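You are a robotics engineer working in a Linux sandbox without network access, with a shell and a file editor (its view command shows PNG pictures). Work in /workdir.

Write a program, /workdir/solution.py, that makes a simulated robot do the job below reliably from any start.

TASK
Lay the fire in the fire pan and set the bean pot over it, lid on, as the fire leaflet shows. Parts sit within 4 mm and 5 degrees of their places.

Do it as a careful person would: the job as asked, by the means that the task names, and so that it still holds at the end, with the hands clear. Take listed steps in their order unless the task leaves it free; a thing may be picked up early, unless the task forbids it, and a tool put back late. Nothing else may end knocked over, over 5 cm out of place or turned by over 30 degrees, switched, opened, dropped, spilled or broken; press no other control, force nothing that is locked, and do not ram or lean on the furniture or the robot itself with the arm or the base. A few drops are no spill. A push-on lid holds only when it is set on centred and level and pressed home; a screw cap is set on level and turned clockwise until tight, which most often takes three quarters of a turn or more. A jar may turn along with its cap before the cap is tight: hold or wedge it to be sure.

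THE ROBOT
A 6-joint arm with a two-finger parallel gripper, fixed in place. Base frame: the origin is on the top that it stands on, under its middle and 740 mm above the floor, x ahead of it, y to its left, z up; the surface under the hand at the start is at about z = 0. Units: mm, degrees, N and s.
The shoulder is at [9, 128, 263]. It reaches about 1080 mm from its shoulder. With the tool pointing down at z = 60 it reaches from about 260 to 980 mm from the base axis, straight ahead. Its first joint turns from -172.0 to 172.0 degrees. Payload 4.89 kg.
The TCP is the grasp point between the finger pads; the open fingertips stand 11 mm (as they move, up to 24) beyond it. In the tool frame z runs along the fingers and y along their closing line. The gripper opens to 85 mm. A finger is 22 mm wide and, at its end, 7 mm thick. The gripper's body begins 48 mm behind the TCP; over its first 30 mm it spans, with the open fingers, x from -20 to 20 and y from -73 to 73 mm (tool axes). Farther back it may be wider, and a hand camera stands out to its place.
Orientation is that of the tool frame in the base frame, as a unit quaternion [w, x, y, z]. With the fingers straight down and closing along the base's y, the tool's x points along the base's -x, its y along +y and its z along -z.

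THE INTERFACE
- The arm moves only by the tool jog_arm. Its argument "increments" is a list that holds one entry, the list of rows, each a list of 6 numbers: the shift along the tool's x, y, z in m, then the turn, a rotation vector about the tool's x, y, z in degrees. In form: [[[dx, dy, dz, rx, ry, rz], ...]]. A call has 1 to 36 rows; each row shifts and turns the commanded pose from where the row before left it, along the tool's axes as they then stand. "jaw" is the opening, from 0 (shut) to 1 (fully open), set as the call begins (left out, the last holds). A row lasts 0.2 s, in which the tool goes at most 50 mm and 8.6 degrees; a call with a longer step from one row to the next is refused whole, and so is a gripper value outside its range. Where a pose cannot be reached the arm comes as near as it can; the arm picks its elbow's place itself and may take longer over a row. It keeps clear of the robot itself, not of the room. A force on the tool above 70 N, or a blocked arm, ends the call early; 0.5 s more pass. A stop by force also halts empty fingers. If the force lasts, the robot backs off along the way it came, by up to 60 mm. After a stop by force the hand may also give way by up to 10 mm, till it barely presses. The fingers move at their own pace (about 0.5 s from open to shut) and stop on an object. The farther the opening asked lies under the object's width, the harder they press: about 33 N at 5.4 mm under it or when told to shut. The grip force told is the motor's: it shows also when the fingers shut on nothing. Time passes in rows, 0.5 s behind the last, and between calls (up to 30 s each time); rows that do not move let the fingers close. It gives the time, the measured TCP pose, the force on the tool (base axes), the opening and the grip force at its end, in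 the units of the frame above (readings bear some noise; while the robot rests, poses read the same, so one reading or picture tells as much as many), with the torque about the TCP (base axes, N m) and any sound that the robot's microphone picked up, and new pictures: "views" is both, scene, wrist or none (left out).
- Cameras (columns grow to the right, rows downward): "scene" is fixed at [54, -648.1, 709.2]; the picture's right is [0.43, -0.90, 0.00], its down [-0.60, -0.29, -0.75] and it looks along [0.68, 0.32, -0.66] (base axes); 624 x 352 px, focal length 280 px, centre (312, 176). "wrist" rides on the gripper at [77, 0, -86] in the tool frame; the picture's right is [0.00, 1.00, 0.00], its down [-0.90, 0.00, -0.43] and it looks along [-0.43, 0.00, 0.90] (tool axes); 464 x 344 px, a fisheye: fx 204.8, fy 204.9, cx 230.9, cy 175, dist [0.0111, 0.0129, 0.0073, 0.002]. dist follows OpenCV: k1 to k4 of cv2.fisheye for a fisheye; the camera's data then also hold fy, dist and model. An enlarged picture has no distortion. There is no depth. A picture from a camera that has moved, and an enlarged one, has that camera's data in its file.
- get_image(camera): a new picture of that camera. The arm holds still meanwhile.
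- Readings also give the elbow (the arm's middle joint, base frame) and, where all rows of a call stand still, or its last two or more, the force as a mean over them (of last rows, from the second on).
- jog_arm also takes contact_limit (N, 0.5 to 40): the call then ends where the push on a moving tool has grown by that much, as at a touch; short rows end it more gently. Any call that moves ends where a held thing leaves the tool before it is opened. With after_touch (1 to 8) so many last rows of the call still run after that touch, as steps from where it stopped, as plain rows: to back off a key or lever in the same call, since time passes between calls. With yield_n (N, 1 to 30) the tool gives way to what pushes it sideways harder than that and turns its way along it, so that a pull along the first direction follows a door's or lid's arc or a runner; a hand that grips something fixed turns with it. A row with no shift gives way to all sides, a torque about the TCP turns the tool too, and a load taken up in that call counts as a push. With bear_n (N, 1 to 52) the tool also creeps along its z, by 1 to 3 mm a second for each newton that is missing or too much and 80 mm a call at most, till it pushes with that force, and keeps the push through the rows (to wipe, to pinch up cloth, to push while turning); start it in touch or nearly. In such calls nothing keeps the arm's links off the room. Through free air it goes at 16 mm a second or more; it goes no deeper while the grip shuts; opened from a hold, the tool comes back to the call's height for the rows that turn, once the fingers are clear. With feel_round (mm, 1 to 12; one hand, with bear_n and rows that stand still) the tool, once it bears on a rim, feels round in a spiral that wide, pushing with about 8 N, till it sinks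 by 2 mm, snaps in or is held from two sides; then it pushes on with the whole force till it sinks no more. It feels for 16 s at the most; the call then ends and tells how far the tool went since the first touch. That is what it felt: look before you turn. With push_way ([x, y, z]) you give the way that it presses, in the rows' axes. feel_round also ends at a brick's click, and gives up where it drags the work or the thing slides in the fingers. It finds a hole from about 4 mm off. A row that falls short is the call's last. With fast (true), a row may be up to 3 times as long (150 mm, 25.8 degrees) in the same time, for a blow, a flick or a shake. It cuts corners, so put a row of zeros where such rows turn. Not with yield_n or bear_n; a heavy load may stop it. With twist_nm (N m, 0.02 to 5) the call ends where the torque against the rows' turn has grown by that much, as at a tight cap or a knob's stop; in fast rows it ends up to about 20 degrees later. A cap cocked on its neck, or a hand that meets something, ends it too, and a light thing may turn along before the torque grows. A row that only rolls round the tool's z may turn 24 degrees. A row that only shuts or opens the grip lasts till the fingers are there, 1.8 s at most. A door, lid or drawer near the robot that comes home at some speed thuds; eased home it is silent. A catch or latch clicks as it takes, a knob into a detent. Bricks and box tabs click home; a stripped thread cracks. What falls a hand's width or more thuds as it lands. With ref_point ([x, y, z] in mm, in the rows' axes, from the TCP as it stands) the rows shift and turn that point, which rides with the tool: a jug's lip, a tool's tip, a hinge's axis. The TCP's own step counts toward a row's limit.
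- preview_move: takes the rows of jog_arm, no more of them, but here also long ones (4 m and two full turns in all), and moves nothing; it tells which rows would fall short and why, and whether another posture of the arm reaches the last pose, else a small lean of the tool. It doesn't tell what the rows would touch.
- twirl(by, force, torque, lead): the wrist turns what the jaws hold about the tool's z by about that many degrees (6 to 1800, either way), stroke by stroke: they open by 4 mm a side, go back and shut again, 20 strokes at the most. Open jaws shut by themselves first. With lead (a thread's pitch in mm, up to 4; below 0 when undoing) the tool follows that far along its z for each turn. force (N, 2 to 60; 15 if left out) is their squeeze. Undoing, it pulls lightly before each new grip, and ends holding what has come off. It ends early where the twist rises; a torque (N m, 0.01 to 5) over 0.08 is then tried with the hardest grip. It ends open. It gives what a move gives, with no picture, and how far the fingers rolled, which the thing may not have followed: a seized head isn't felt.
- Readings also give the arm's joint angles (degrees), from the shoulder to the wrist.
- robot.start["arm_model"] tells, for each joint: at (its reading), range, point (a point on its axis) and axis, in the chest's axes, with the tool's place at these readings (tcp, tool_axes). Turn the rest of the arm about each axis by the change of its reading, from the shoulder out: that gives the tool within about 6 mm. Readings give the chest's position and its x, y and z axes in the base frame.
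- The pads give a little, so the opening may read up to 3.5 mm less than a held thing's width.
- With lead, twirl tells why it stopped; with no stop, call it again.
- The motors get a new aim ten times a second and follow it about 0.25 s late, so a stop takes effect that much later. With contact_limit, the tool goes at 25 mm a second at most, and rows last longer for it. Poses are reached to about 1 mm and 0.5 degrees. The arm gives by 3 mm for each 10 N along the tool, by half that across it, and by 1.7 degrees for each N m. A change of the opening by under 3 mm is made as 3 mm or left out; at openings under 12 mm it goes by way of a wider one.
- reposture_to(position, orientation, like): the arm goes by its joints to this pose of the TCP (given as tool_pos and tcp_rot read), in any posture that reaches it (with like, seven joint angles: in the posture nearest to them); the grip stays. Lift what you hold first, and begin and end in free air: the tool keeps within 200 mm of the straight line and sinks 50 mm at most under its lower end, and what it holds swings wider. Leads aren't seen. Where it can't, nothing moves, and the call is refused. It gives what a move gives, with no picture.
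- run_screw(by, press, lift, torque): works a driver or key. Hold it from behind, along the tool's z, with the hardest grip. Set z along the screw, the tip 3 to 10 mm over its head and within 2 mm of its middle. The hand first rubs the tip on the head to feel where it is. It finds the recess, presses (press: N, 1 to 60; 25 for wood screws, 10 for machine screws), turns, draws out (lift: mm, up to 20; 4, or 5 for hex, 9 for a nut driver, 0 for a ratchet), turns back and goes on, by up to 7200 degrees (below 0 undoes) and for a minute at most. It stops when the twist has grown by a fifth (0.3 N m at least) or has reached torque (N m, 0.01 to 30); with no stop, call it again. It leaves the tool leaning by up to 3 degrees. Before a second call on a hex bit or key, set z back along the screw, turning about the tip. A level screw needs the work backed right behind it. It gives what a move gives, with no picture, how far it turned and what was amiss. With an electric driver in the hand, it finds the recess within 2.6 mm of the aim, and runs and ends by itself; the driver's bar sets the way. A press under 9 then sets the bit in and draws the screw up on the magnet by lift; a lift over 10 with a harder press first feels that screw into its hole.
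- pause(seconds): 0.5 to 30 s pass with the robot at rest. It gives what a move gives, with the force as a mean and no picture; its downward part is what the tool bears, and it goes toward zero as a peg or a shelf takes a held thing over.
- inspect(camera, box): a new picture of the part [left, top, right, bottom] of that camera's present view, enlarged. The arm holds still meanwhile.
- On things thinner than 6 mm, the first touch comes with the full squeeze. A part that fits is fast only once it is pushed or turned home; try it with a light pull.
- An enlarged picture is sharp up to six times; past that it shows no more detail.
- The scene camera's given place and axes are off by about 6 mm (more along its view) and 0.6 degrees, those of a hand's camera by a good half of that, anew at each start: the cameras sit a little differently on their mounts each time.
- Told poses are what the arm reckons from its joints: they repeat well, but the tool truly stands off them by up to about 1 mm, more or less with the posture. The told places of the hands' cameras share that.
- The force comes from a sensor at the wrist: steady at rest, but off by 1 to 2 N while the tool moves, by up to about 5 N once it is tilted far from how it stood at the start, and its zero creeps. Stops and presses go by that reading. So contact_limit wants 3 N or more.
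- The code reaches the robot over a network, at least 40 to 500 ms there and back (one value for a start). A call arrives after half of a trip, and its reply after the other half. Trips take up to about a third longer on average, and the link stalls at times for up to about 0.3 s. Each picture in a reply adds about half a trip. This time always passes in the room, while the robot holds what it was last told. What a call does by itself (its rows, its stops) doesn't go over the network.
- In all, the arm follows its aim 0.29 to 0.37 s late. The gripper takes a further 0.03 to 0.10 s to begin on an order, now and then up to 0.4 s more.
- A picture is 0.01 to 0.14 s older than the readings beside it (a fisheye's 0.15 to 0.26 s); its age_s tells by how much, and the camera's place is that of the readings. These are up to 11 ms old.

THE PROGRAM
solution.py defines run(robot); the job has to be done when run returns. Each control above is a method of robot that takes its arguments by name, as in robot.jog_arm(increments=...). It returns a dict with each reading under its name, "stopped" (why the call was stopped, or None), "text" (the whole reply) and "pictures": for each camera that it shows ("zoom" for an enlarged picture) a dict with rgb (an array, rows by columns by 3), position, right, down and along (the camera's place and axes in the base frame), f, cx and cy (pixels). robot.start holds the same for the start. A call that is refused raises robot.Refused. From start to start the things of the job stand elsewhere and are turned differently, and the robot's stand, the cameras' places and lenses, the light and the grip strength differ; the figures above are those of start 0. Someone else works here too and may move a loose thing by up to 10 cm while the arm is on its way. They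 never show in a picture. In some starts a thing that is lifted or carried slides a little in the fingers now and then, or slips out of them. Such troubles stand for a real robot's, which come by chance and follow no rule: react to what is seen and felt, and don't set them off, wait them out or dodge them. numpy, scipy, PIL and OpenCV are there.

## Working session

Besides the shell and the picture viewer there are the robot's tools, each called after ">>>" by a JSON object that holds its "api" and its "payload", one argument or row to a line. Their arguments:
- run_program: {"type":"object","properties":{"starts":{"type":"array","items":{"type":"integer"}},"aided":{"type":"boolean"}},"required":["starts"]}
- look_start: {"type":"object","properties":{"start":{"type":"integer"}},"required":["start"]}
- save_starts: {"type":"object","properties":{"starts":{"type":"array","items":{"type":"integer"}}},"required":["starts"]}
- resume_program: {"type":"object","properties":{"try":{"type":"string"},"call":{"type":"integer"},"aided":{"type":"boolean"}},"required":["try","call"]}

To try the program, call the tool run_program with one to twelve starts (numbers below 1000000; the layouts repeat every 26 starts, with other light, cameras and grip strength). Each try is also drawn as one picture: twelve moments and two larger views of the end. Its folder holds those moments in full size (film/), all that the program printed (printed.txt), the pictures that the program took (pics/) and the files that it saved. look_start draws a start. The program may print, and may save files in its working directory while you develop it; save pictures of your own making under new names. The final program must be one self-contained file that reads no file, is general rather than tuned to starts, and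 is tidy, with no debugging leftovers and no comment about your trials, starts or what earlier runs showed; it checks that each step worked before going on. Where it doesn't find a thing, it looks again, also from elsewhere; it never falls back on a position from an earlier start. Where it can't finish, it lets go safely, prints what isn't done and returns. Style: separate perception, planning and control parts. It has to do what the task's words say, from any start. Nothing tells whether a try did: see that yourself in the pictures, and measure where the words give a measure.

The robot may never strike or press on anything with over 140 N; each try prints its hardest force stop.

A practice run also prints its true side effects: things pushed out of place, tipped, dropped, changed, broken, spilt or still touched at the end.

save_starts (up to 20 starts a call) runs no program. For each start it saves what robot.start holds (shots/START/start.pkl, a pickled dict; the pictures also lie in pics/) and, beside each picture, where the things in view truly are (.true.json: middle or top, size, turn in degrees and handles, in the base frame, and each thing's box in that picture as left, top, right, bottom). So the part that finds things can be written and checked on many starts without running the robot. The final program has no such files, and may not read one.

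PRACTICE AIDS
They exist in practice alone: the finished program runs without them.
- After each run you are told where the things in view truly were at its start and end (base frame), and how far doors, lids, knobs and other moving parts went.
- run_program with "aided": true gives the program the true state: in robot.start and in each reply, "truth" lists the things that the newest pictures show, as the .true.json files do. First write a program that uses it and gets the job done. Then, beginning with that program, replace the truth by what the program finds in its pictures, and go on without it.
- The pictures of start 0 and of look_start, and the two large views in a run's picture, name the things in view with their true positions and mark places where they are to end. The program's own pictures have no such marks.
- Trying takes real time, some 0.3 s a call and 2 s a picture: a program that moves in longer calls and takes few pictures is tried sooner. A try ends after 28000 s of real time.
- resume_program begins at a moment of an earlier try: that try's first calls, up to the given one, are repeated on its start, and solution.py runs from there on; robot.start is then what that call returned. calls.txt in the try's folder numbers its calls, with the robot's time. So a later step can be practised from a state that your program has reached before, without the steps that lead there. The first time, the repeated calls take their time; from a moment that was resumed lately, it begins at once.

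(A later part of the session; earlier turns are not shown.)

```bash
cd /workdir && cat src/10_geometry.py src/20_models.py src/30_view.py
```

```text
"""Lay the fire in the fire pan and set the bean pot over it, as the fire leaflet shows.

The file has five parts: geometry, models, perception, planning and control.
Lengths are in mm, angles in degrees, and poses are 4 x 4 matrices in the base frame.
"""
import contextlib
import copy
import itertools
from dataclasses import dataclass, replace
from functools import cached_property, lru_cache

import cv2
import numpy as np
from scipy import ndimage
from scipy.spatial.transform import Rotation
from scipy.stats import qmc

# ======================================================================================
# Geometry
# ======================================================================================

X, Y, Z = np.eye(3)
SCATTER = 2 * qmc.Halton(6, scramble=False).random(6000) - 1      # evenly spread samples from -1 to 1
SCATTER[0] = 0


def unit(v):
    return v / max(np.linalg.norm(v), 1e-12)


def wrap(angle, period=360.0):
    return (angle + period / 2) % period - period / 2


def shift(x=0.0, y=0.0, z=0.0):
    pose = np.eye(4)
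    pose[:3, 3] = x, y, z
    return pose


def turn(vector):
    """The pose that turns about `vector` by its length."""
    pose = np.eye(4)
    pose[:3, :3] = cv2.Rodrigues(np.radians(np.asarray(vector, float)))[0]
    return pose


def nudge(step):
    """The pose of a step given as a shift and a rotation vector."""
    return shift(*step[:3]) @ turn(step[3:])


def inverse(pose):
    result = np.eye(4)
    result[:3, :3] = pose[:3, :3].T
    result[:3, 3] = -pose[:3, :3].T @ pose[:3, 3]
    return result


def apply(pose, points):
    return np.asarray(points, float) @ pose[:3, :3].T + pose[:3, 3]


def rotation_vector(pose):
    return Rotation.from_matrix(pose[:3, :3]).as_rotvec(degrees=True)


def step_of(pose):
    """The shift and the rotation vector of a pose."""
    return np.r_[pose[:3, 3], rotation_vector(pose)]


def yaw_of(pose):
    return np.degrees(np.arctan2(pose[1, 0] - pose[0, 1], pose[0, 0] + pose[1, 1]))


def tilt_of(pose):
    return np.degrees(np.arccos(np.clip(pose[2, 2], -1, 1)))


def level(x, y, z, yaw=0.0):
    return shift(x, y, z) @ turn(Z * yaw)


def gap(a, b):
    """How far two poses lie apart, in mm and in degrees."""
    return np.linalg.norm(a[:3, 3] - b[:3, 3]), np.linalg.norm(rotation_vector(inverse(a) @ b))


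def _slab(start, direction, half):
    """Where rays enter and leave the slab from -half to half."""
    direction = np.where(abs(direction) < 1e-9, 1e-9, direction)
    a, b = (-half - start) / direction, (half - start) / direction
    return np.minimum(a, b), np.maximum(a, b)


def _samples(a, b, spacing):
    """Points spread from a to b, each with the line's direction; on short lines they lie closer."""
    a, b = np.asarray(a, float), np.asarray(b, float)
    count = max(1, round(np.sqrt(25 * np.linalg.norm(b - a)) / spacing))
    points = a + np.outer((np.arange(count) + 0.5) / count, b - a)
    return np.hstack([points, np.tile(unit(b - a), (count, 1))])


class Box:
    """A block of the given size about the middle of `pose`."""

    def __init__(self, pose, size, bevel=0.0, seen=True, grain=np.inf):
        self.pose, self.back = pose, inverse(pose)
        self.half, self.bevel, self.seen, self.grain = np.asarray(size, float) / 2, bevel, seen, grain

    def distance(self, points):
        excess = abs(apply(self.back, points)) - self.half
        return np.linalg.norm(np.maximum(excess, 0), axis=1) + np.minimum(excess.max(axis=1), 0)

    def hides(self, eye, points, slack):
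        start = apply(self.back, eye)
        enter, leave = _slab(start, apply(self.back, points) - start, self.half - self.bevel - slack)
        return (0 < enter.max(axis=1)) & (enter.max(axis=1) < np.minimum(leave.min(axis=1), 1))

    def edges(self, spacing):
        half, lines = self.half - self.bevel, []
        for axis, a, b in itertools.product(range(3), (-1, 1), (-1, 1)):
            middle, reach = np.roll([0, a, b], axis) * half, np.eye(3)[axis] * (half[axis] - 0.7)
            lines.append(_samples(*apply(self.pose, [middle - reach, middle + reach]), spacing))
        return np.vstack(lines)

    def silhouette(self, eye, spacing):
        return np.empty((0, 6))

    def surface(self, spacing):
        axes = [np.linspace(-h, h, int(np.ceil(2 * h / min(spacing, self.grain))) + 1) for h in self.half]
        grid = np.stack(np.meshgrid(*axes), axis=-1).reshape(-1, 3)
        return apply(self.pose, grid[(abs(grid) > self.half - 1e-6).any(axis=1)])


class Round:
    """An upright cylinder, tube (with `bore`, a radius) or cone (with `top`, a radius)."""

    def __init__(self, low, high, radius, bore=0.0, top=None, at=(0.0, 0.0), seen=True):
        self.middle, self.half = np.array([*at, (low + high) / 2]), (high - low) / 2
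        self.radii, self.bore, self.seen = (radius, radius if top is None else top), bore, seen

    def distance(self, points):
        local = points - self.middle
        radial = np.hypot(local[:, 0], local[:, 1])
        wall = radial - np.interp(local[:, 2], [-self.half, self.half], self.radii)
        if self.bore:
            wall = np.maximum(wall, self.bore - radial)
        cap = abs(local[:, 2]) - self.half
        return np.hypot(np.maximum(wall, 0), np.maximum(cap, 0)) + np.minimum(np.maximum(wall, cap), 0)

    def hides(self, eye, points, slack):
        start, direction = eye - self.middle, points - eye
        square = np.maximum((direction[:, :2] ** 2).sum(axis=1), 1e-9)
        nearest = -direction[:, :2] @ start[:2] / square

        def within(radius):
            reach = nearest ** 2 - (start[:2] @ start[:2] - radius ** 2) / square
            reach = np.where(reach > 0, np.sqrt(abs(reach)), -1.0)
            return nearest - reach, nearest + reach

        low, high = _slab(start[2], direction[:, 2], self.half - slack)
        enter, leave = within(min(self.radii) - slack)
        enter, leave = np.maximum(np.maximum(enter, low), 0), np.minimum(np.minimum(leave, high), 1)
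        if not self.bore:
            return enter < leave
        free_from, free_to = within(self.bore + slack)
        return (enter < leave) & ((enter < free_from) | (leave > free_to))

    def _circle(self, radius, height, spacing):
        angle = np.linspace(0, 2 * np.pi, max(12, round(2 * np.pi * radius / spacing)), endpoint=False)
        cos, sin, zero = np.cos(angle), np.sin(angle), 0 * angle
        return np.c_[self.middle + np.c_[radius * cos, radius * sin, zero + height], -sin, cos, zero]

    def edges(self, spacing):
        rims = list(zip(self.radii, (-self.half, self.half))) + [(self.bore, -self.half), (self.bore, self.half)]
        return np.vstack([self._circle(radius, height, spacing) for radius, height in rims if radius > 2])

    def silhouette(self, eye, spacing):
        toward = (eye - self.middle)[:2]
        cos = np.mean(self.radii) / max(np.linalg.norm(toward), 1e-9)
        if cos >= 1:
            return np.empty((0, 6))
        lines = []
        for angle in np.arctan2(toward[1], toward[0]) + np.array([-1, 1]) * np.arccos(cos):
            out = np.array([np.cos(angle), np.sin(angle), 0])
            lines.append(_samples(self.middle + out * self.radii[0] - Z * self.half,
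                                  self.middle + out * self.radii[1] + Z * self.half, spacing))
        return np.vstack(lines)

    def surface(self, spacing):
        heights = np.linspace(-self.half, self.half, int(np.ceil(2 * self.half / spacing)) + 1)
        radii = np.interp(heights, [-self.half, self.half], self.radii)
        return np.vstack([self._circle(r, h, spacing)[:, :3] for r, h in zip(radii, heights)])


class Shape:
    """A rigid thing made of boxes and rounds, in its own frame."""

    def __init__(self, solids, spacing=3.0, grain=5.0):
        self.solids, self.spacing = solids, spacing
        self.points = np.vstack([solid.surface(grain) for solid in solids])
        self.low, self.high = self.points.min(axis=0), self.points.max(axis=0)
        self.radius = np.linalg.norm(self.points, axis=1).max()

    @cached_property
    def core(self):
        """Points well inside the shape."""
        points = (self.low + self.high) / 2 + SCATTER[:, :3] * (self.high - self.low) / 2
        return points[self.distance(points) < -1.5][:300]

    @cached_property
    def _edges(self):
        return self._exposed(lambda solid: solid.edges(self.spacing))

    def _exposed(self, lines_of):
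        """Samples of the solids' lines, less those where two solids join."""
        kept = [np.empty((0, 6))]
        for solid in (solid for solid in self.solids if solid.seen):
            lines = lines_of(solid)
            for other in (other for other in self.solids if other is not solid):
                lines = lines[other.distance(lines[:, :3]) > 0.45]
            kept.append(lines)
        return np.vstack(kept)

    def distance(self, points):
        return np.min([solid.distance(points) for solid in self.solids], axis=0)

    def hides(self, eye, points, slack):
        return np.any([solid.hides(eye, points, slack) for solid in self.solids], axis=0)

    def outline(self, eye):
        """Points on the edges that show from `eye`, each with its edge's direction."""
        lines = np.vstack([self._edges, self._exposed(lambda solid: solid.silhouette(eye, self.spacing))])
        return lines[~self.hides(eye, lines[:, :3], 0.12)]


@dataclass(eq=False)
class Thing:
    """A shape at a pose."""
    shape: Shape
    pose: np.ndarray

    @property
    def position(self):
        return self.pose[:3, 3]

    @property
    def middle(self):
        return apply(self.pose, (self.shape.low + self.shape.high) / 2)

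    @property
    def points(self):
        return apply(self.pose, self.shape.points)

    def moved(self, change):
        return Thing(self.shape, change @ self.pose)

    def distance(self, points):
        return self.shape.distance(apply(inverse(self.pose), points))

    def nearest(self, points, enough):
        """The least distance from the points to the thing, or `enough` if it is more."""
        local = apply(inverse(self.pose), points)
        local = local[((local > self.shape.low - enough) & (local < self.shape.high + enough)).all(axis=1)]
        return min(enough, self.shape.distance(local).min()) if len(local) else enough

    def hides(self, eye, points, slack=0.3):
        back = inverse(self.pose)
        return self.shape.hides(apply(back, eye), apply(back, points), slack)


class Group:
    """Several things taken as one shape about `pose`, as far as their outline goes."""

    def __init__(self, things, pose):
        self.things = [thing.moved(inverse(pose)) for thing in things]
        self.radius = max(np.linalg.norm(thing.position) + thing.shape.radius for thing in self.things)

    def outline(self, eye):
        lines = []
        for thing in self.things:
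            own = thing.shape.outline(apply(inverse(thing.pose), eye))
            lines.append(np.c_[apply(thing.pose, own[:, :3]), own[:, 3:] @ thing.pose[:3, :3].T])
        lines = np.vstack(lines)
        return lines[~np.any([thing.hides(eye, lines[:, :3]) for thing in self.things], axis=0)]


# ======================================================================================
# Models: the parts, the leaflet's plan and the robot's own shape
# ======================================================================================

MAT_SIZE = np.array([838.0, 334.0, 12.0])
MAT_TOP = MAT_SIZE[2]
PAN_FLOOR, PAN_RIM, RIB_TOP, SOCKET_TOP = 4.0, 20.0, 10.5, 35.5
GRATE_HEIGHT, STARTER_SIDE, STICK_SIDE, STICK_LENGTH = 11.0, 30.0, 18.0, 125.0
COLLAR_TOP, LEG_LENGTH, HOLDER_HEIGHT = 110.0, 128.0, 20.0
RING_HEIGHT, REST_HEIGHT, POT_HEIGHT = 8.0, 9.0, 56.0
LID_PLUG, KNOB_LOW, KNOB_TOP = 7.0, 24.0, 38.0
STICK_OFFSET, STICK_LAYERS = 40.0, 4
CORNERS = [(83.0 * a, 83.0 * b) for a, b in ((1, 1), (-1, 1), (1, -1), (-1, -1))]
QUARTERS = [turn(Z * angle) for angle in (0, 90, 180, 270)]


def slab(x, y, low, high, length, width, **options):
    return Box(shift(x, y, (low + high) / 2), (length, width, high - low), **options)


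def four_times(box):
    return [Box(quarter @ box.pose, 2 * box.half, box.bevel, box.seen) for quarter in QUARTERS]


class Kind(Shape):
    """A sort of part.

    It looks the same after a turn of `period` about z (0: it is round), shows outlines from above at the heights
    `faces`, may rest at the heights `stands` over the mat, and goes `entry` deep into or over what holds it.
    """

    def __init__(self, name, colour, period, faces, solids, spacing=3.0, stands=(0.0,), entry=0.0):
        super().__init__(solids, spacing)
        self.name, self.colour, self.period, self.faces = name, colour, period, faces
        self.stands, self.entry = stands, entry


MAT = Shape([slab(0, 0, 0, MAT_TOP, *MAT_SIZE[:2])], grain=50.0)
MAT_BULK = Shape([slab(0, 0, 0, MAT_TOP - 3, *MAT_SIZE[:2] - 2, seen=False)], grain=50.0)    # hides what lies beside it
HOLDER = Shape([Round(0, HOLDER_HEIGHT, 12, bore=7)], 2.0)
SOCKET = Shape([Round(0, SOCKET_TOP - PAN_FLOOR, 10.4, bore=7.2)], 1.5)
RING_RESTS = Shape([slab(x, 0, 0, REST_HEIGHT, 8, 116) for x in (-29, 29)])
LEAFLET_SPACE = Shape([Box(turn(X * -30) @ shift(0, 30, 155), (700, 60, 310))], grain=50.0)
PEDESTAL = Shape([slab(0, -43, 64, 101, 302, 350), Round(101, 330, 78, at=(60, 0))], grain=50.0)
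UNDER_FINGERTIP = Shape([slab(0, 0, 0, 12, 22, 10)])
UPPER_ARM = Shape([slab(0, 70, -66, 400, 132, 272)], grain=50.0)

PAN = Kind("pan", "iron", 90, [PAN_RIM], [
    slab(0, 0, 0, PAN_FLOOR, 204, 204, seen=False),
    *four_times(slab(0, 101.2, PAN_FLOOR, PAN_RIM, 180, 3)),
    *four_times(Box(turn(Z * 45) @ shift(137.5, 0, (PAN_FLOOR + PAN_RIM) / 2), (5, 17, 16), seen=False)),
    *four_times(slab(0, 68.5, PAN_FLOOR, RIB_TOP, 50, 3.6)),
    *[Round(PAN_FLOOR, SOCKET_TOP, 10.4, bore=7.2, at=corner) for corner in CORNERS]])
GRATE = Kind("grate", "iron", 180, [GRATE_HEIGHT], [
    *[slab(0, y, 0, GRATE_HEIGHT, 130, 9) for y in (-60.5, 60.5)],
    *[slab(x, 0, 0, GRATE_HEIGHT, 9, 112) for x in (-60.5, -30.25, 0, 30.25, 60.5)],
    slab(0, 0, 0, GRATE_HEIGHT, 60, 32)], entry=RIB_TOP - PAN_FLOOR)
STARTER = Kind("starter", "wood", 90, [STARTER_SIDE / 2], [Box(shift(), [STARTER_SIDE] * 3, bevel=0.4)], 2.0)
STICK = Kind("stick", "wood", 180, [STICK_SIDE / 2], [
    Box(shift(), (STICK_LENGTH, STICK_SIDE, STICK_SIDE), bevel=0.3)], 2.0)
LEG = Kind("leg", "steel", 0, [COLLAR_TOP], [
    Round(0, COLLAR_TOP - 4, 6), Round(COLLAR_TOP - 4, COLLAR_TOP, 10),
    Round(COLLAR_TOP, 121, 4), Round(121, LEG_LENGTH, 4, top=1.3)], 2.0, entry=SOCKET_TOP - PAN_FLOOR)
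LEG_IN_HOLDER = Kind("leg", "wood", 0, [HOLDER_HEIGHT, COLLAR_TOP], LEG.solids + HOLDER.solids, 2.0)
LYING_LEG = Kind("leg", "steel", 360, [0.0], [      # its outline from above; LYING is the leg's pose in this frame
    slab(-11, 0, -6, 0, 106, 12), slab(44, 0, -6, 0, 4, 20), slab(54, 0, -6, 0, 16, 8)], 2.0)
LYING = shift(-LEG_LENGTH / 2) @ turn(Y * 88) @ turn(Z * 180)
< truncated lines 357-483 >
...(self, points):
        x, y, z = apply(inverse(self.camera), np.atleast_2d(points)).T
        if "dist" in self.picture:
            radius = np.maximum(np.hypot(x, y), 1e-9)
            angle = np.arctan2(radius, z)
            scale = angle * np.polyval([*self.picture["dist"][::-1], 1], angle ** 2) / radius
        else:
            scale = 1 / np.maximum(z, 1e-3)
        return np.c_[x * scale, y * scale] * self.picture["f"] + (self.picture["cx"], self.picture["cy"])

    def shows(self, points, others=(), border=3):
        """Which points lie in the picture, not hidden by the hand or by `others`."""
        pixels = self.project(points)
        height, width = self.colour.shape[:2]
        shown = ((pixels > border) & (pixels < (width - 1 - border, height - 1 - border))).all(axis=1)
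        shown[shown] = ~self.hand.hides(self.eye, points[shown], slack=-1.5)
        for other in others:
            if shown.any() and self._may_hide(other, points[shown]):
                shown[shown] = ~other.hides(self.eye, points[shown])
        return shown

    def _may_hide(self, other, points):
        rays = points - self.eye
        aside = np.cross(rays / np.linalg.norm(rays, axis=1, keepdims=True), other.position - self.eye)
        return np.linalg.norm(aside, axis=1).min() < other.shape.radius

    @cached_property
    def crests(self):
        return edge_field(self.tone)

    def edges(self, blur):
        """The picture's edges, spread over about `blur` pixels."""
        level_of_blur = max(0, round(2 * np.log2(blur)))
        if level_of_blur not in self._edges:
            self._edges[level_of_blur] = spread_edges(self.crests * self.heeded[..., None], 2 ** (level_of_blur / 2))
        return self._edges[level_of_blur]

    def unexplained(self, things):
        """The same view, blind to the edges that these things account for."""
        known = np.zeros_like(self.crests)
        for thing in things:
            _, pixels, along, scale = visible_outline(thing, self, [other for other in things if other is not thing])
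            for pixel, run, way, size in zip(pixels, along, doubled(along), scale):
                ends = [tuple(map(int, np.round(pixel + side * run))) for side in (-4, 4)]
                cv2.line(known, *ends, way.tolist(), max(2, round(2 * size)))
        explained = (known * self.crests).sum(axis=2) > 0.85 * np.linalg.norm(self.crests, axis=2) + 1e-3
        view = copy.copy(self)
        view.heeded, view._edges = np.float32(~ndimage.binary_dilation(explained)), {}
        return view


@dataclass
class Matches:
    """Points on a model's edges and the picture's edges next to them."""
    view: View
    points: np.ndarray
    normals: np.ndarray
    scale: np.ndarray
    found: np.ndarray
    strength: np.ndarray

    def errors(self, pose):
        """The misfit across each edge in pixels, and its change with the point's place."""
        points = apply(pose, self.points)
        pixels = self.view.project(points)
        slope = np.column_stack([((self.view.project(points + axis * 0.1) - pixels) * self.normals).sum(axis=1) * 10
                                 for axis in (X, Y, Z)])
        return points, ((pixels - self.found) * self.normals).sum(axis=1), slope


def visible_outline(thing, view, others):
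    """The thing's edge points that the view shows, their pixels, their run in pixels per mm, and the scale."""
    lines = thing.shape.outline(apply(inverse(thing.pose), view.eye))
    points = apply(thing.pose, lines[:, :3])
    pixels = view.project(points)
    along = view.project(apply(thing.pose, lines[:, :3] + lines[:, 3:])) - pixels
    scale = view.picture["f"] / np.linalg.norm(points - view.eye, axis=1)
    keep = view.shows(points, others) & (np.linalg.norm(along, axis=1) > 0.25 * scale)
    return lines[keep, :3], pixels[keep], along[keep], scale[keep]


def match_edges(thing, view, others, reach):
    """Search across each visible edge of the thing, up to `reach` mm to either side."""
    points, pixels, along, scale = visible_outline(thing, view, others)
    if len(points) < 4:
        return None
    normals = along[:, ::-1] * (1, -1) / np.linalg.norm(along, axis=1, keepdims=True)
    spread = np.maximum(reach * scale, 1.5)
    steps = np.arange(-int(spread.max()) - 3, int(spread.max()) + 4)
    across = pixels[:, None] + steps[:, None] * normals[:, None]
    profile = np.mean([sample(view.tone, across + k * along[:, None]) for k in (-1, -0.5, 0, 0.5, 1)], axis=0)
    slope = np.linalg.norm(np.gradient(profile, axis=1), axis=2)
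    left, middle, right = slope[:, :-2], slope[:, 1:-1], slope[:, 2:]
    merit = (middle >= left) * (middle > right) * np.tanh(middle / (3 * EDGE_CONTRAST))
    merit = merit * np.exp(-(steps[1:-1] / spread[:, None]) ** 2)
    best = np.arange(len(points)), merit.argmax(axis=1)
    bend = np.minimum(left[best] - 2 * middle[best] + right[best], -1e-9)
    offset = steps[1:-1][best[1]] + np.clip((left[best] - right[best]) / (2 * bend), -0.5, 0.5)
    strength = np.clip(middle[best] / EDGE_CONTRAST - 0.25, 0, 1) * (merit[best] > 0)
    return Matches(view, points, normals, scale, pixels + offset[:, None] * normals, strength)


def search(thing, views, others, spread, frame=None, rounds=((1, 1500, 1.6), (0.3, 400, 1.0), (0.1, 150, 0.6))):
    """Try many poses within `spread` along and about the axes of `frame`; keep the one that lies best on edges.

    Each of the `rounds` is a share of the spread, a number of tries, and the blur of the edges in mm.
    """
    frame = shift(*thing.position) if frame is None else frame
    held, spread, best = inverse(frame) @ thing.pose, np.asarray(spread, float), np.zeros(6)
    order = np.argsort(np.argsort(-spread * np.repeat([1, np.radians(thing.shape.radius)], 3)))
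    outlines = [(view, *visible_outline(thing, view, others)) for view in views]
    total = sum(len(outline[1]) for outline in outlines)
    some = slice(None, None, 1 + total // 250)
    for share, count, blur in rounds:
        steps = np.clip(best + SCATTER[:count, order] * spread * share, -1.2 * spread, 1.2 * spread)
        turns, merit = Rotation.from_rotvec(steps[:, 3:], degrees=True).as_matrix(), np.zeros(count)
        for view, points, _, along, scale in (outline for outline in outlines if len(outline[1])):
            moved = apply(held, points[some]) @ turns.transpose(0, 2, 1) + steps[:, None, :3]
            pixels = view.project(apply(frame, moved.reshape(-1, 3))).reshape(count, -1, 2)
            merit += (sample(view.edges(blur * scale.mean()), pixels) * doubled(along[some])).sum(axis=(1, 2))
        best = steps[np.argmax(merit * (1 - 0.03 * ((steps / spread) ** 2).sum(axis=1)))]
    return Thing(thing.shape, frame @ nudge(best) @ held)


def _step_slopes(frame, points, slope):
    """The change of the misfits with a small step (shift and turn) of the points about `frame`."""
    local = slope @ frame[:3, :3]
    return np.hstack([local, np.radians(np.cross(apply(inverse(frame), points), local))])


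def _weights(matches, errors, reach):
    """How much each match counts; the model itself is no truer than a fraction of a mm."""
    tolerance = np.maximum(0.4 * reach * matches.scale, 0.6)
    return matches.strength / (1 + (errors / tolerance) ** 2) ** 2 / (2.5 + 1.5 * matches.scale ** 2)


def support(thing, views, others, ends=False):
    """The share of the thing's visible edges that the pictures bear out, and their number.

    With `ends`, only the edges at the two ends of its x count.
    """
    votes = [np.zeros(0)]
    for view in views:
        points, pixels, along, scale = visible_outline(thing, view, others)
        if len(pixels):
            edges = sample(view.edges(max(1.0, 0.8 * scale.mean())), pixels[None])[0]
            counted = abs(points[:, 0]) >= ends * (thing.shape.high[0] - 0.6)
            votes.append(np.clip(2 * (edges * doubled(along)).sum(axis=1), -0.5, 1)[counted])
    votes = np.concatenate(votes)
    return votes.sum() / (len(votes) + 5), len(votes)


def fit(thing, views, others, spread, reaches=(2.0, 1.5, 1.0), frame=None):
    """Move the thing until its edges lie on those in the pictures.

    `spread` tells how far it may shift along and turn about each axis of `frame`.
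    """
    frame = shift(*thing.position) if frame is None else frame
    held, prior, total = inverse(frame) @ thing.pose, 1 / np.square(spread), np.zeros(6)
    thing = Thing(thing.shape, thing.pose)
    for reach in reaches:
        found = list(filter(None, (match_edges(thing, view, others, reach) for view in views)))
        for _ in range(3 if found else 0):
            normal, pull = np.diag(prior), -prior * total
            for matches in found:
                points, errors, slope = matches.errors(thing.pose)
                slopes, weights = _step_slopes(frame, points, slope), _weights(matches, errors, reach)
                normal, pull = normal + slopes.T @ (slopes * weights[:, None]), pull - slopes.T @ (errors * weights)
            step = np.linalg.solve(normal, pull)
            total, frame = total + step, frame @ nudge(step)
            thing.pose = frame @ held
    return thing


def frame_of_sight(view, pivot, along):
    """A frame at `pivot` whose z points at the camera and whose x follows `along` as far as it can."""
    toward, frame = unit(view.eye - pivot), shift(*pivot)
    across = unit(np.cross(toward, along))
    frame[:3, :3] = np.column_stack([np.cross(across, toward), across, toward])
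    return frame


def align(view, things):
    """Find how the fixed camera truly sits on its mount from things whose places are known."""
    pose = things[0].pose
    seen, frame = Thing(Group(things, pose), pose), frame_of_sight(view, pose[:3, 3], Z)
    seen = search(seen, [view], [], (28, 28, 45, 0.8, 0.8, 1.2), frame, ((1, 6000, 4), (0.3, 3000, 2), (0.1, 1000, 1)))
    seen = fit(seen, [view], [], (8, 8, 15, 0.6, 0.6, 0.6), frame=frame)
    view.mount[:] = inverse(view.told) @ pose @ inverse(seen.pose) @ view.camera


def calibrate(thing, views):
    """Find how the hand's camera truly sits on its mount from a level thing seen from several sides."""
    mount, total = views[0].mount, np.zeros(12)
    prior = 1 / np.square([20, 20, 0.2, 0.05, 0.05, 10, 4, 4, 4, 0.5, 0.5, 0.5])
    seen = [fit(search(thing, [view], [], (12, 12, 12, 0.1, 0.1, 3)), [view], [], (5, 5, 5, 1, 1, 1)) for view in views]
    for reaches in ((30, 10, 3, 1.5), (1.5, 1.5, 1.5), (1, 1, 1), (1, 1, 1)):
        found = list(filter(None, (match_edges(each, view, [], reaches[-1]) for each, view in zip(seen, views))))
        for reach in reaches:
            normal, pull = np.diag(prior), -prior * total
            for matches in found:
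                points, errors, slope = matches.errors(thing.pose)
                slopes = np.hstack([_step_slopes(thing.pose, points, slope),
                                    -_step_slopes(matches.view.camera, points, slope)])
                weights = _weights(matches, errors, reach)
                normal, pull = normal + slopes.T @ (slopes * weights[:, None]), pull - slopes.T @ (errors * weights)
            step = np.linalg.solve(normal, pull)
            total, thing.pose, mount[:] = total + step, thing.pose @ nudge(step[:6]), mount @ nudge(step[6:])
        seen = [thing] * len(views)


class Chart:
    """A level grid of places about a frame, on which pictures are laid to be searched."""

    def __init__(self, frame, half_size, pitch):
        self.frame, self.pitch, self.corner = frame, pitch, np.negative(half_size)
        self.xs, self.ys = (np.arange(-half, half + pitch / 2, pitch) for half in half_size)

    def points(self, height):
        x, y = np.meshgrid(self.xs, self.ys)
        return apply(self.frame, np.c_[x.ravel(), y.ravel(), 0 * x.ravel()]) * (1, 1, 0) + Z * height

    def lay(self, view, image, height):
        """The picture as it falls on the plane at `height`, and where it covers that plane."""
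        points, size = self.points(height), (len(self.ys), len(self.xs))
        pixels = view.project(points).reshape(*size, 2)
        blur = 0.4 * np.median(np.linalg.norm(np.diff(pixels, axis=1), axis=2))
        if blur > 0.6:
            image = cv2.GaussianBlur(image, (0, 0), min(blur, 4))
        coarse = view.shows(points.reshape(*size, 3)[::4, ::4].reshape(-1, 3)).reshape(pixels[::4, ::4].shape[:2])
        covered = ndimage.binary_erosion(coarse, border_value=1).repeat(4, axis=0).repeat(4, axis=1)
        return sample(image, pixels), covered[:size[0], :size[1]]

    def pose(self, row, column, yaw, height):
        x, y, _ = apply(self.frame, (self.xs[column], self.ys[row], 0))
        return level(x, y, height, yaw_of(self.frame) + yaw)


def greenness(chart, views):
    """How far the pictures show each place of a chart as green (1) or as some other colour (-1)."""
    votes, looks = 0.0, 0.1
    for view in views:
        red, green, blue = np.moveaxis(view.colour, 2, 0)
        laid, covered = chart.lay(view, np.minimum(green - 0.6 * red - 0.4 * blue, green - blue + 0.08), MAT_TOP)
        votes, looks = votes + covered * np.clip((laid - 0.02) / 0.05, -1, 1), looks + covered
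    return (votes / looks).astype(np.float32)


def border_by_colour(mat, views):
    """Move the mat to where its outline has green within and none without; the table's edge runs close beside it."""
    chart = Chart(mat.pose, MAT_SIZE[:2] / 2 + 140, 3.0)
    green = cv2.GaussianBlur(greenness(chart, views), (0, 0), 1.0)
    inner, outer = (slab(0, 0, 0, 2, *MAT_SIZE[:2] + side).edges(8.0)[:, :3] for side in (-14, 14))
    best = np.zeros(3)
    for share in (1, 0.3, 0.1, 0.03):
        tries = best + SCATTER[:2500, :3] * share * (90, 60, 5)
        turns = Rotation.from_rotvec(np.outer(tries[:, 2], Z), degrees=True).as_matrix().transpose(0, 2, 1)
        within, without = (sample(green, ((points @ turns)[..., :2] + tries[:, None, :2] - chart.corner) / chart.pitch)
                           for points in (inner, outer))
        best = tries[np.argmax(within.mean(axis=1) - without.mean(axis=1))]
    return Thing(MAT, mat.pose @ level(*best[:2], 0, best[2]))


def find_mat(views):
    """The green mat, from whichever pictures show it; None if they don't."""
    chart = Chart(shift(500), (800, 1100), 8.0)
    votes = np.maximum(greenness(chart, views), -0.3)
    x, y = np.meshgrid(*[np.arange(-60, 61) * chart.pitch] * 2)
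    grid, best = np.c_[x.ravel(), y.ravel(), np.full(x.size, MAT_TOP / 2)], (0.25, None)
    for yaw in range(-90, 90, 2):
        inside = MAT.distance(apply(turn(Z * -yaw), grid)).reshape(x.shape)
        kernel = ((inside < 0) - 1.0 * ((inside >= 0) & (inside < 40))) / (inside < 0).sum()
        score = cv2.filter2D(votes, -1, kernel.astype(np.float32), borderType=cv2.BORDER_CONSTANT)
        if score.max() > best[0]:
            best = score.max(), Thing(MAT, chart.pose(*np.unravel_index(score.argmax(), score.shape), yaw, 0))
    return best[1]
```

```bash
cd /workdir && sed -n 66,134p src/20_models.py && sed -n 1,62p src/30_view.py
```

```text
LEG_IN_HOLDER = Kind("leg", "wood", 0, [HOLDER_HEIGHT, COLLAR_TOP], LEG.solids + HOLDER.solids, 2.0)
LYING_LEG = Kind("leg", "steel", 360, [0.0], [      # its outline from above; LYING is the leg's pose in this frame
    slab(-11, 0, -6, 0, 106, 12), slab(44, 0, -6, 0, 4, 20), slab(54, 0, -6, 0, 16, 8)], 2.0)
LYING = shift(-LEG_LENGTH / 2) @ turn(Y * 88) @ turn(Z * 180)
RING = Kind("ring", "iron", 90, [RING_HEIGHT], [
    Round(0, RING_HEIGHT, 50, bore=34),
    *four_times(Box(turn(Z * 45) @ shift(78, 0, RING_HEIGHT / 2), (64, 12, RING_HEIGHT))),
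    *[Round(0, RING_HEIGHT, 11.1, bore=5.4, at=corner) for corner in CORNERS]],
    stands=(REST_HEIGHT, 0.0), entry=LEG_LENGTH - COLLAR_TOP)
POT = Kind("pot", "blue", 180, [POT_HEIGHT], [
    Round(5, POT_HEIGHT, 49, bore=46.7), Round(5, 36, 47, seen=False), Round(0, 5, 45, seen=False),
    *[slab(x, 0, 42, 50, 18, 28, bevel=0.9) for x in (-57, 57)]])
LID = Kind("lid", "blue", 0, [LID_PLUG + 2], [
    Round(LID_PLUG, LID_PLUG + 2, 50), Round(LID_PLUG + 2, 16, 49, top=6, seen=False),
    Round(0, LID_PLUG, 45, seen=False), Round(16, KNOB_LOW, 5, seen=False), Round(KNOB_LOW, KNOB_TOP - 1.5, 10.5)],
    entry=LID_PLUG)


@dataclass(eq=False)
class Step:
    """One part of the leaflet's plan. Its place is given in the pan's frame, whose x runs along the mat."""
    name: str
    kind: Kind
    place: np.ndarray
    tier: int               # the steps of one tier may be done in any order
    part: Thing = None      # the part, once it has been laid


def leaflet_steps():
    grate_top, ring_seat = PAN_FLOOR + GRATE_HEIGHT, PAN_FLOOR + COLLAR_TOP
    pot_seat = ring_seat + RING_HEIGHT
    tiers = [("the grate", GRATE, [shift(z=PAN_FLOOR)]),
             ("the fire starter", STARTER, [shift(z=grate_top + STARTER_SIDE / 2)]),
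             *[(f"a stick of layer {layer + 1}", STICK,
                [turn(Z * 90 * layer) @ shift(0, y, grate_top + (layer + 0.5) * STICK_SIDE)
                 for y in (STICK_OFFSET, -STICK_OFFSET)]) for layer in range(STICK_LAYERS)],
             ("a leg", LEG, [shift(*corner, PAN_FLOOR) for corner in CORNERS]),
             ("the pot ring", RING, [shift(z=ring_seat)]),
             ("the bean pot", POT, [shift(z=pot_seat)]),
             ("the lid", LID, [shift(z=pot_seat + POT_HEIGHT - LID_PLUG)])]
    return [Step(name, kind, place, tier) for tier, (name, kind, places) in enumerate(tiers) for place in places]


PINCH_DEPTH = 15.0      # the middle of what the pads hold lies this far beyond the TCP


def finger_reach(opening):
    """How far the fingertips stand beyond the TCP; they swing on 57 mm links."""
    return np.sqrt(57.2 ** 2 - (opening / 2 - 5.7) ** 2) - 32.8


@lru_cache(maxsize=None)
def hand_shape(opening):
    """The gripper with its camera, in the tool frame. No thin wall fits between the points of its fingers."""
    def link(a, b, width):
        along = np.subtract(b, a)
        pose = shift(0, *np.add(a, b) / 2) @ turn(X * np.degrees(np.arctan2(along[1], along[0])))
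        return Box(pose, (width, np.linalg.norm(along) + 10, 12))

    tip, half = finger_reach(opening), opening / 2
    solids = [slab(0, 0, -105, -48, 40, 76), Round(-190, -105, 42),
              slab(-46, 0, -127, -86, 26, 40), slab(86, 0, -122, -76, 40, 40)]
    for side in (-1, 1):
        knuckle = (side * (half + 25.5), tip - 50.5)
        solids += [slab(0, side * (half + 3.3), tip - 37.5, tip, 22, 6.6, grain=3.8),
                   slab(0, side * (half + 9.5), tip - 44, tip - 6, 15, 6, grain=3.8),
                   link((side * (half + 7.5), tip - 44), (side * 13.2, -77), 36),
                   link(knuckle, (side * (55 + opening * 0.1), -63 - opening * 0.28), 28)]
    return Shape(solids, grain=6.0)


# ======================================================================================
# Perception
# ======================================================================================

EDGE_CONTRAST = 0.035


def sample(image, pixels):
    pixels = pixels.astype(np.float32)
    return cv2.remap(image, pixels[..., 0], pixels[..., 1], cv2.INTER_LINEAR, borderMode=cv2.BORDER_REPLICATE)


def doubled(directions):
    """Unit vectors at twice the directions' angles, so that opposite directions agree."""
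    angle = 2 * np.arctan2(directions[..., 1], directions[..., 0])
    return np.stack([np.cos(angle), np.sin(angle)], axis=-1).astype(np.float32)


def edge_field(tone):
    """The crests of a picture's edges: at each, its strength times its doubled direction."""
    down, right = np.gradient(tone, axis=(0, 1))
    xx, yy, xy = (right * right).sum(axis=2), (down * down).sum(axis=2), (right * down).sum(axis=2)
    slope, angle = np.sqrt(np.hypot(xx - yy, 2 * xy)), np.arctan2(2 * xy, xx - yy) / 2
    grid, across = np.dstack(np.indices(slope.shape)[::-1]), np.dstack([np.cos(angle), np.sin(angle)])
    crest = (slope >= sample(slope, grid + across)) & (slope > sample(slope, grid - across))
    return -doubled(across) * (crest * np.tanh(slope / (2 * EDGE_CONTRAST)))[..., None]


def spread_edges(edges, blur):
    return cv2.GaussianBlur(edges, (0, 0), blur) * np.float32(2.5 * blur)


class View:
    """A picture with its camera, and the hand as it stood when it was taken."""

    def __init__(self, picture, hand, mount=None):
        self.picture, self.hand = picture, hand
        self.mount = np.eye(4) if mount is None else mount
        self.told = np.eye(4)
        self.told[:3] = np.column_stack([picture[key] for key in ("right", "down", "along", "position")])
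        self.colour = np.log(cv2.GaussianBlur(picture["rgb"].astype(np.float32), (0, 0), 0.7) + 25)
        red, green, blue = np.moveaxis(self.colour, 2, 0)
        self.tone = np.dstack([(red + green + blue) / 3, red - green, green - blue])
        self.heeded, self._edges = np.ones(red.shape, np.float32), {}

    @property
    def camera(self):
        return self.told @ self.mount

    @property
    def eye(self):
        return self.camera[:3, 3]

    @property
    def middle_ray(self):
        """The way that the picture's middle looks, in the camera's axes."""
        height, width = self.colour.shape[:2]
        return unit(np.array([width / 2 - self.picture["cx"], height / 2 - self.picture["cy"], self.picture["f"]]))

    def project(self, points):
```

```bash
cd /workdir && cat src/35_find.py
```

```text
SEARCH_MARGIN = 150.0
COLOUR_CUES = {"wood": (1.0, 1.0, 1.0), "iron": (-0.5, 0.0, -3.0), "blue": (0.0, -0.5, -2.0), "steel": (0.0, 0.0, 0.0)}


@lru_cache(maxsize=None)
def _stencils(kind, face, pitch):
    """For each turn of a part: its outline from above as an edge field, and its face against its surround."""
    lines = kind.outline(Z * 1e4)
    lines = lines[(abs(lines[:, 2] - face) < 17) & (abs(lines[:, 5]) < 0.5)]
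    half = int(np.hypot(*lines[:, :2].T).max() / pitch) + 6
    grid = np.dstack([*np.meshgrid(*[np.arange(-half, half + 1) * pitch] * 2), np.zeros((2 * half + 1,) * 2)])
    stencils = []
    for yaw in np.arange(0, kind.period or 1, 90 / np.ceil(half * pitch / 4)):
        spin = turn(Z * yaw)
        column, row = (np.round(apply(spin, lines[:, :3])[:, :2] / pitch).astype(int) + half).T
        outline = np.zeros((*grid.shape[:2], 2), np.float32)
        np.add.at(outline, (row, column), doubled(apply(spin, lines[:, 3:])) / len(lines))
        places = apply(inverse(spin), grid.reshape(-1, 3))
        depth = np.min([kind.distance(places + Z * (face - down)) for down in (1, 9)], axis=0)
        inside, around = depth < 0, (depth > 3) & (depth < 12)
        stencils.append((yaw, outline, (inside / inside.sum() - around / around.sum()).reshape(grid.shape[:2])))
    return stencils


def chart_of(view, mat):
    """A chart of the part of the table that a view from above takes in."""
    x, y, _ = apply(view.camera, view.middle_ray * view.eye[2] / -(view.camera[2, :3] @ view.middle_ray))
    return Chart(level(x, y, 0, yaw_of(mat.pose)), [min(0.9 * view.eye[2], 330)] * 2, 2.5)


def propose(kind, face, view, mat, base, count):
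    """The likeliest places of a part that rests at the height `base`, in one picture, as (score, pose)."""
    chart, height = chart_of(view, mat), base - kind.low[2]
    laid, covered = chart.lay(view, np.dstack([view.tone, view.heeded]), height + face)
    tone = laid[..., :3]
    edges = spread_edges(edge_field(tone) * (covered * laid[..., 3])[..., None], 1.2)
    cue, stencils, scores = tone @ np.float32(COLOUR_CUES[kind.colour]), _stencils(kind, face, chart.pitch), []
    for _, outline, patch in stencils:
        score = sum(cv2.filter2D(edges[..., i], -1, outline[..., i], borderType=cv2.BORDER_CONSTANT) for i in (0, 1))
        scores.append((score + 0.3 * np.tanh(cv2.filter2D(cue, -1, patch.astype(np.float32)) / 0.3)) * covered)
    best, turns = np.max(scores, axis=0), np.argmax(scores, axis=0)
    peaks = np.argwhere((best == ndimage.maximum_filter(best, 9)) & (best > 0.22))
    peaks = sorted(map(tuple, peaks), key=lambda peak: -best[peak])[:count]
    places = [(best[peak], chart.pose(*peak, stencils[turns[peak]][0], height)) for peak in peaks]
    return [(score, pose) for score, pose in places if mat.distance(pose[None, :3, 3] * (1, 1, 0))[0] < SEARCH_MARGIN]


def tones_at(points, views, others):
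    """The tones of those points that the pictures show."""
    return np.vstack([np.zeros((0, 3)), *(sample(view.tone, view.project(points)[None])[0][view.shows(points, others)]
                                          for view in views)])


def has_colour(kind, thing, views, others):
    """Whether the upper faces of the thing have its kind's colour."""
    points = kind.points[abs(kind.points[:, 2] - kind.faces[0] + 3) < 6]
    tones = tones_at(apply(thing.pose, points - Z * 0.2), views, others)
    if len(tones) < 5:
        return False
    _, red, blue = np.median(tones, axis=0) * (1, 1, -1)
    return {"wood": red - blue > 0.08, "steel": red - blue < 0.08,
            "blue": blue - red > 0.15, "iron": 0 < blue < 0.25}[kind.colour]


def stances(kind, pose, mat):
    """The ways that a part may rest at a place: on the mat, beside it, or tipped over its edge."""
    low, (x, y, _), yaw = kind.low[2], pose[:3, 3], yaw_of(pose)
    on_mat = [level(x, y, MAT_TOP + stand - low, yaw) for stand in kind.stands]
    foot = apply(inverse(mat.pose) @ on_mat[0], kind.points[kind.points[:, 2] < low + 1])
    outside = (abs(foot[:, :2]) - MAT_SIZE[:2] / 2).max(axis=1)
    middle = abs(foot[:, :2].mean(axis=0)) - MAT_SIZE[:2] / 2
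    if middle.max() < -25 or kind is LEG_IN_HOLDER:
        return on_mat
    beside = level(x, y, -low, yaw)
    if outside.min() > 8:
        return [beside]
    outward = mat.pose[:3, middle.argmax()] * np.sign(foot[:, middle.argmax()].mean())
    tipped = []
    for down in (outward, *(axis * np.sign(axis @ outward) for axis in on_mat[0][:3, :2].T if kind.period)):
        length = np.ptp(foot @ mat.pose[:3, :3].T @ down) + 1
        angle = min(23.0, np.degrees(MAT_TOP / (0.55 * length)))
        tipped.append(shift(x, y, MAT_TOP - 2 - low) @ turn(np.cross(Z, down) * angle) @ turn(Z * yaw))
    return [*on_mat, beside, *tipped]


def unrest(thing, mat):
    """By how many mm a thing at the mat's edge would sink into what bears it, hover over it or overhang it."""
    over_mat, over_table = mat.distance(thing.points).min(), thing.points[:, 2].min()
    if tilt_of(thing.pose) > 4:
        return max(abs(over_mat), abs(over_table))
    overhang = mat.distance(thing.position[None] * (1, 1, 0) + Z)[0] if over_table > MAT_TOP / 2 else 0
    return max(-over_mat, -over_table, overhang, 0)


def best_of(tries):
    """The best of some (thing, merit) pairs."""
    return max(tries, key=lambda pair: pair[1], default=(None, 0))


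def tones_across(line, aside, views, others):
    """The tones that the pictures show `aside` mm to the left of a line of points, on it, and to its right."""
    tones = [np.zeros((3, 1, 3))]
    for view in views:
        step = aside * unit(np.cross(line[-1] - line[0], view.eye - line[0]))
        pixels = np.array([view.project(line + side * step) for side in (-1, 0, 1)])
        tones.append(sample(view.tone, pixels)[:, view.shows(line, others)])
    return np.hstack(tones)


def gleam(leg, views, others):
    """The share of a leg's shaft that shines brighter than what lies to either side of it."""
    left, middle, right = tones_across(apply(leg.pose, np.outer(np.arange(5, COLLAR_TOP - 5, 5), Z)), 7, views, others)
    return (middle > np.maximum(left, right) + 0.1)[:, 0].mean()


def relief(stick, views, others):
    """From 0 to 1, how far a stick differs in tone from what lies to either side of it."""
    left, middle, right = tones_across(apply(stick.pose, np.outer(np.arange(-55, 56, 5), X)) + Z * 4, 16, views, others)
    return np.clip(5 * np.median(np.linalg.norm([left - middle, right - middle], axis=2).min(axis=0)) - 0.5, 0, 1)


def dome(lid, views, others):
    """The share of a lid's dome that shows blue."""
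    circle = apply(lid.pose, Round(13, 14, 20).surface(4.0))
    _, red, blue = (tones_at(circle, views, [lid, *others]) * (1, 1, -1)).T
    return ((blue - red > 0.15).sum() + 1) / (len(red) + 1)


def merit(thing, views, others):
    """How well the pictures bear out a pose.

    A stick could slide along its long edges, so its ends count extra; on the bare table, seams between the boards
    can pass for its edges, so there it has to stand out. A lying leg shows more by its gleam. The lid has the same
    outline as the open pot, so its dome has to show.
    """
    share, count = support(thing, views, others)
    if thing.shape is STICK:
        share = 0.7 * share + 0.3 * support(thing, views, others, ends=True)[0]
        if thing.points[:, 2].min() < MAT_TOP - 1.5:
            share *= 0.65 + 0.35 * relief(thing, views, others)
    elif thing.shape is LEG and tilt_of(thing.pose) > 60:
        share = 0.7 * share + 0.3 * gleam(thing, views, others)
    elif thing.shape is LID:
        share *= min(1.0, dome(thing, views, others) / 0.7) ** 2
    return share * (count >= 20)


def settle(kind, pose, views, others, reach, known=False, free=False):
    """The pose near `pose` that the pictures bear out best, with its merit.

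    A `known` pose is given up less easily. A level part keeps level and at its height, unless it is `free`.
    """
    guess, free = Thing(kind, pose), free or tilt_of(pose) > 1
    spin = np.degrees(reach / kind.radius) if kind.period else 0.01
    rise, lean = (4.0, np.array([12.0 if kind is STICK else 6.0, 5.0])) if free else (1.2, np.array([0.2, 0.2]))
    tries = []
    frame = shift(*guess.middle - guess.position) @ pose
    for start in [guess] * known + [search(guess, views, others, (reach, reach, rise, *lean, min(spin, 15)), frame)]:
        frame[:3, 3] = start.middle
        thing = fit(start, views, others, (3, 3, rise / 2, *lean, min(spin, 5)), frame=frame)
        tries.append((thing, merit(thing, views, others) - 0.02 * len(tries)))
    thing, share = best_of(tries)
    return (thing if free else Thing(kind, level(*thing.position[:2], pose[2, 3], yaw_of(thing.pose)))), share


def resettle(thing, views, others, reach, askew):
    """Like `settle`, for a thing that was known; several views can tell also whether it has come to lie `askew`."""
    seen, share = settle(thing.shape, thing.pose, views, others, reach, known=True)
    if share > 0.8 or len(views) < 2 or not askew:
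        return seen, share
    tipped, better = settle(thing.shape, seen.pose, views, others, reach, free=True)
    return (tipped, better) if better > share + 0.1 else (seen, share)


def remeasure(thing, views, others, gain=0.1, askew=False, unseen=1.0):
    """Move a thing to where its merit is higher by `gain`, if anywhere; gives its merit, or `unseen` if it's hidden."""
    views = [view for view in views if view.shows(thing.points[::5], others).mean() > 0.15]
    if support(thing, views, others)[1] < 60:
        return unseen
    before = merit(thing, views, others)
    seen, share = resettle(thing, views, others, 6.0, askew)
    if share > max(0.45, before + gain):
        thing.pose, before = seen.pose, share
    return before


def locate(kind, pose, views, others, mat):
    """Check a proposed place, in each way that the part may rest there."""
    views = [view for view in views if view.shows(apply(pose, kind.points[::9]), others).mean() > 0.3]
    ranges = np.array([np.linalg.norm(view.eye - pose[:3, 3]) for view in views])
    views = [views[index] for index in np.argsort(ranges)[:3] if ranges[index] < 1.25 * ranges.min()]
    tries = [settle(kind, stance, views, others, 8.0) for stance in stances(kind, pose, mat)] if views else []
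    tries = [(thing, share - 0.04 * max(0, unrest(thing, mat) - 2) - 0.03 * (tilt_of(thing.pose) > 4))
             for thing, share in tries]
    thing, share = best_of(tries)
    return (thing, share) if share > 0 and has_colour(kind, thing, views, others) else (None, 0)


def overlap(a, b):
    """Whether two things would take up the same space."""
    if np.linalg.norm(a.position - b.position) > a.shape.radius + b.shape.radius:
        return False
    return any((other.distance(apply(one.pose, one.shape.core)) < 0).mean() > 0.1 for one, other in ((a, b), (b, a)))


def detect(kind, count, views, others, mat, least=0.5):
    """Parts of a kind that lie on the mat or the table, apart from the things that are known, as (thing, merit)."""
    proposals = [proposal for view in views for face in kind.faces
                 for proposal in propose(kind, face, view, mat, MAT_TOP + kind.stands[0], 6 + 3 * count)]
    found, tried = [], []
    for score, pose in sorted(proposals, key=lambda proposal: -proposal[0]):
        guess, sure = Thing(kind, pose), [thing for thing, share in found if share > 0.7]
        if len(sure) >= count or len(tried) >= 10 + 7 * count:
            break
        if any(gap(pose, other)[0] < 5 for other in tried) or any(overlap(guess, other) for other in [*others, *sure]):
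            continue
        tried.append(pose)
        thing, share = locate(kind, pose, views, others, mat)
        if share > least:
            found.append((thing, share))
    return found


def surest(found, others):
    """The things of (thing, merit) pairs, the surest first, less those that would overlap a surer or a known one."""
    kept = []
    for thing, _ in sorted(found, key=lambda pair: -pair[1]):
        if not any(overlap(thing, other) for other in [*others, *kept]):
            kept.append(thing)
    return kept


def _along_sight(thing, view, views):
    """Search the poses that look about the same in one view for the one that suits all the views."""
    if thing.shape is LEG and tilt_of(thing.pose) < 45:
        pivot, spread = apply(thing.pose, Z * COLLAR_TOP), (3, 3, 26, 32, 32, 20)
    else:
        spreads = {STICK: (8, 2, 26, 12, 35, 2), LEG: (8, 2, 26, 0.01, 30, 2), STARTER: (3, 3, 26, 30, 30, 10)}
        pivot, spread = thing.middle, spreads.get(thing.shape, (4, 4, 26, 25, 25, 4 if thing.shape.period else 0.01))
    frame = frame_of_sight(view, pivot, thing.pose[:3, 2 if thing.shape is LEG else 0])
    return search(thing, views, [], spread, frame, ((1, 6000, 2.5), (0.3, 1500, 1.6), (0.1, 400, 1.0)))


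def _guesses(kind, count, views, mat, top):
    """Poses at all heights up to `top` that one of the views suggests for a part, each with that view."""
    for outline, offset in [(kind, np.eye(4))] + [(LYING_LEG, LYING)] * (kind is LEG):
        proposals = [(score, pose @ offset, view) for view in views for base in np.arange(MAT_TOP + 8, top + 10, 35)
                     for score, pose in propose(outline, outline.faces[0], view, mat, base, 2 + count)]
        for _, pose, view in sorted(proposals, key=lambda proposal: -proposal[0])[:12 + 6 * count]:
            yield pose, view


def rummage(kind, count, views, others, mat, least=0.45):
    """Parts of a kind that lie askew or on top of other things, as (thing, merit)."""
    views, found = [view.unexplained([mat, *others]) for view in views], []
    top = max(thing.points[:, 2].max() for thing in others if thing.shape is not PEDESTAL)
    for pose, view in _guesses(kind, count, views, mat, top):
        guess, sure = Thing(kind, pose), surest([pair for pair in found if pair[1] > 0.6], [])
        showing = [each for each in views if each.shows(guess.points[::9]).mean() > 0.5]
        if len(sure) >= count:
            break
        if len(showing) < 2 or any(overlap(guess, other) for other in sure):
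            continue
        for roll in (0, 30, -30) if kind is STICK else (0,):
            thing = _along_sight(Thing(kind, pose @ turn(X * roll)), view, showing)
            thing, share = settle(kind, thing.pose, showing, others, 4.0, free=True)
            if share > least and rests(thing, [mat, *others]) and has_colour(kind, thing, showing, others):
                found.append((thing, share))
    return found


def rests(thing, others):
    """Whether a thing about touches the table or another thing and sinks into none; a stick has to balance, too."""
    points = thing.points
    gaps = np.min([points[:, 2], *(other.distance(points) for other in others)], axis=0)
    borne = thing.shape.points[gaps < 5, 0]
    return -5 < gaps.min() < 5 and (thing.shape is not STICK or borne.min() < 8 and borne.max() > -8)
```

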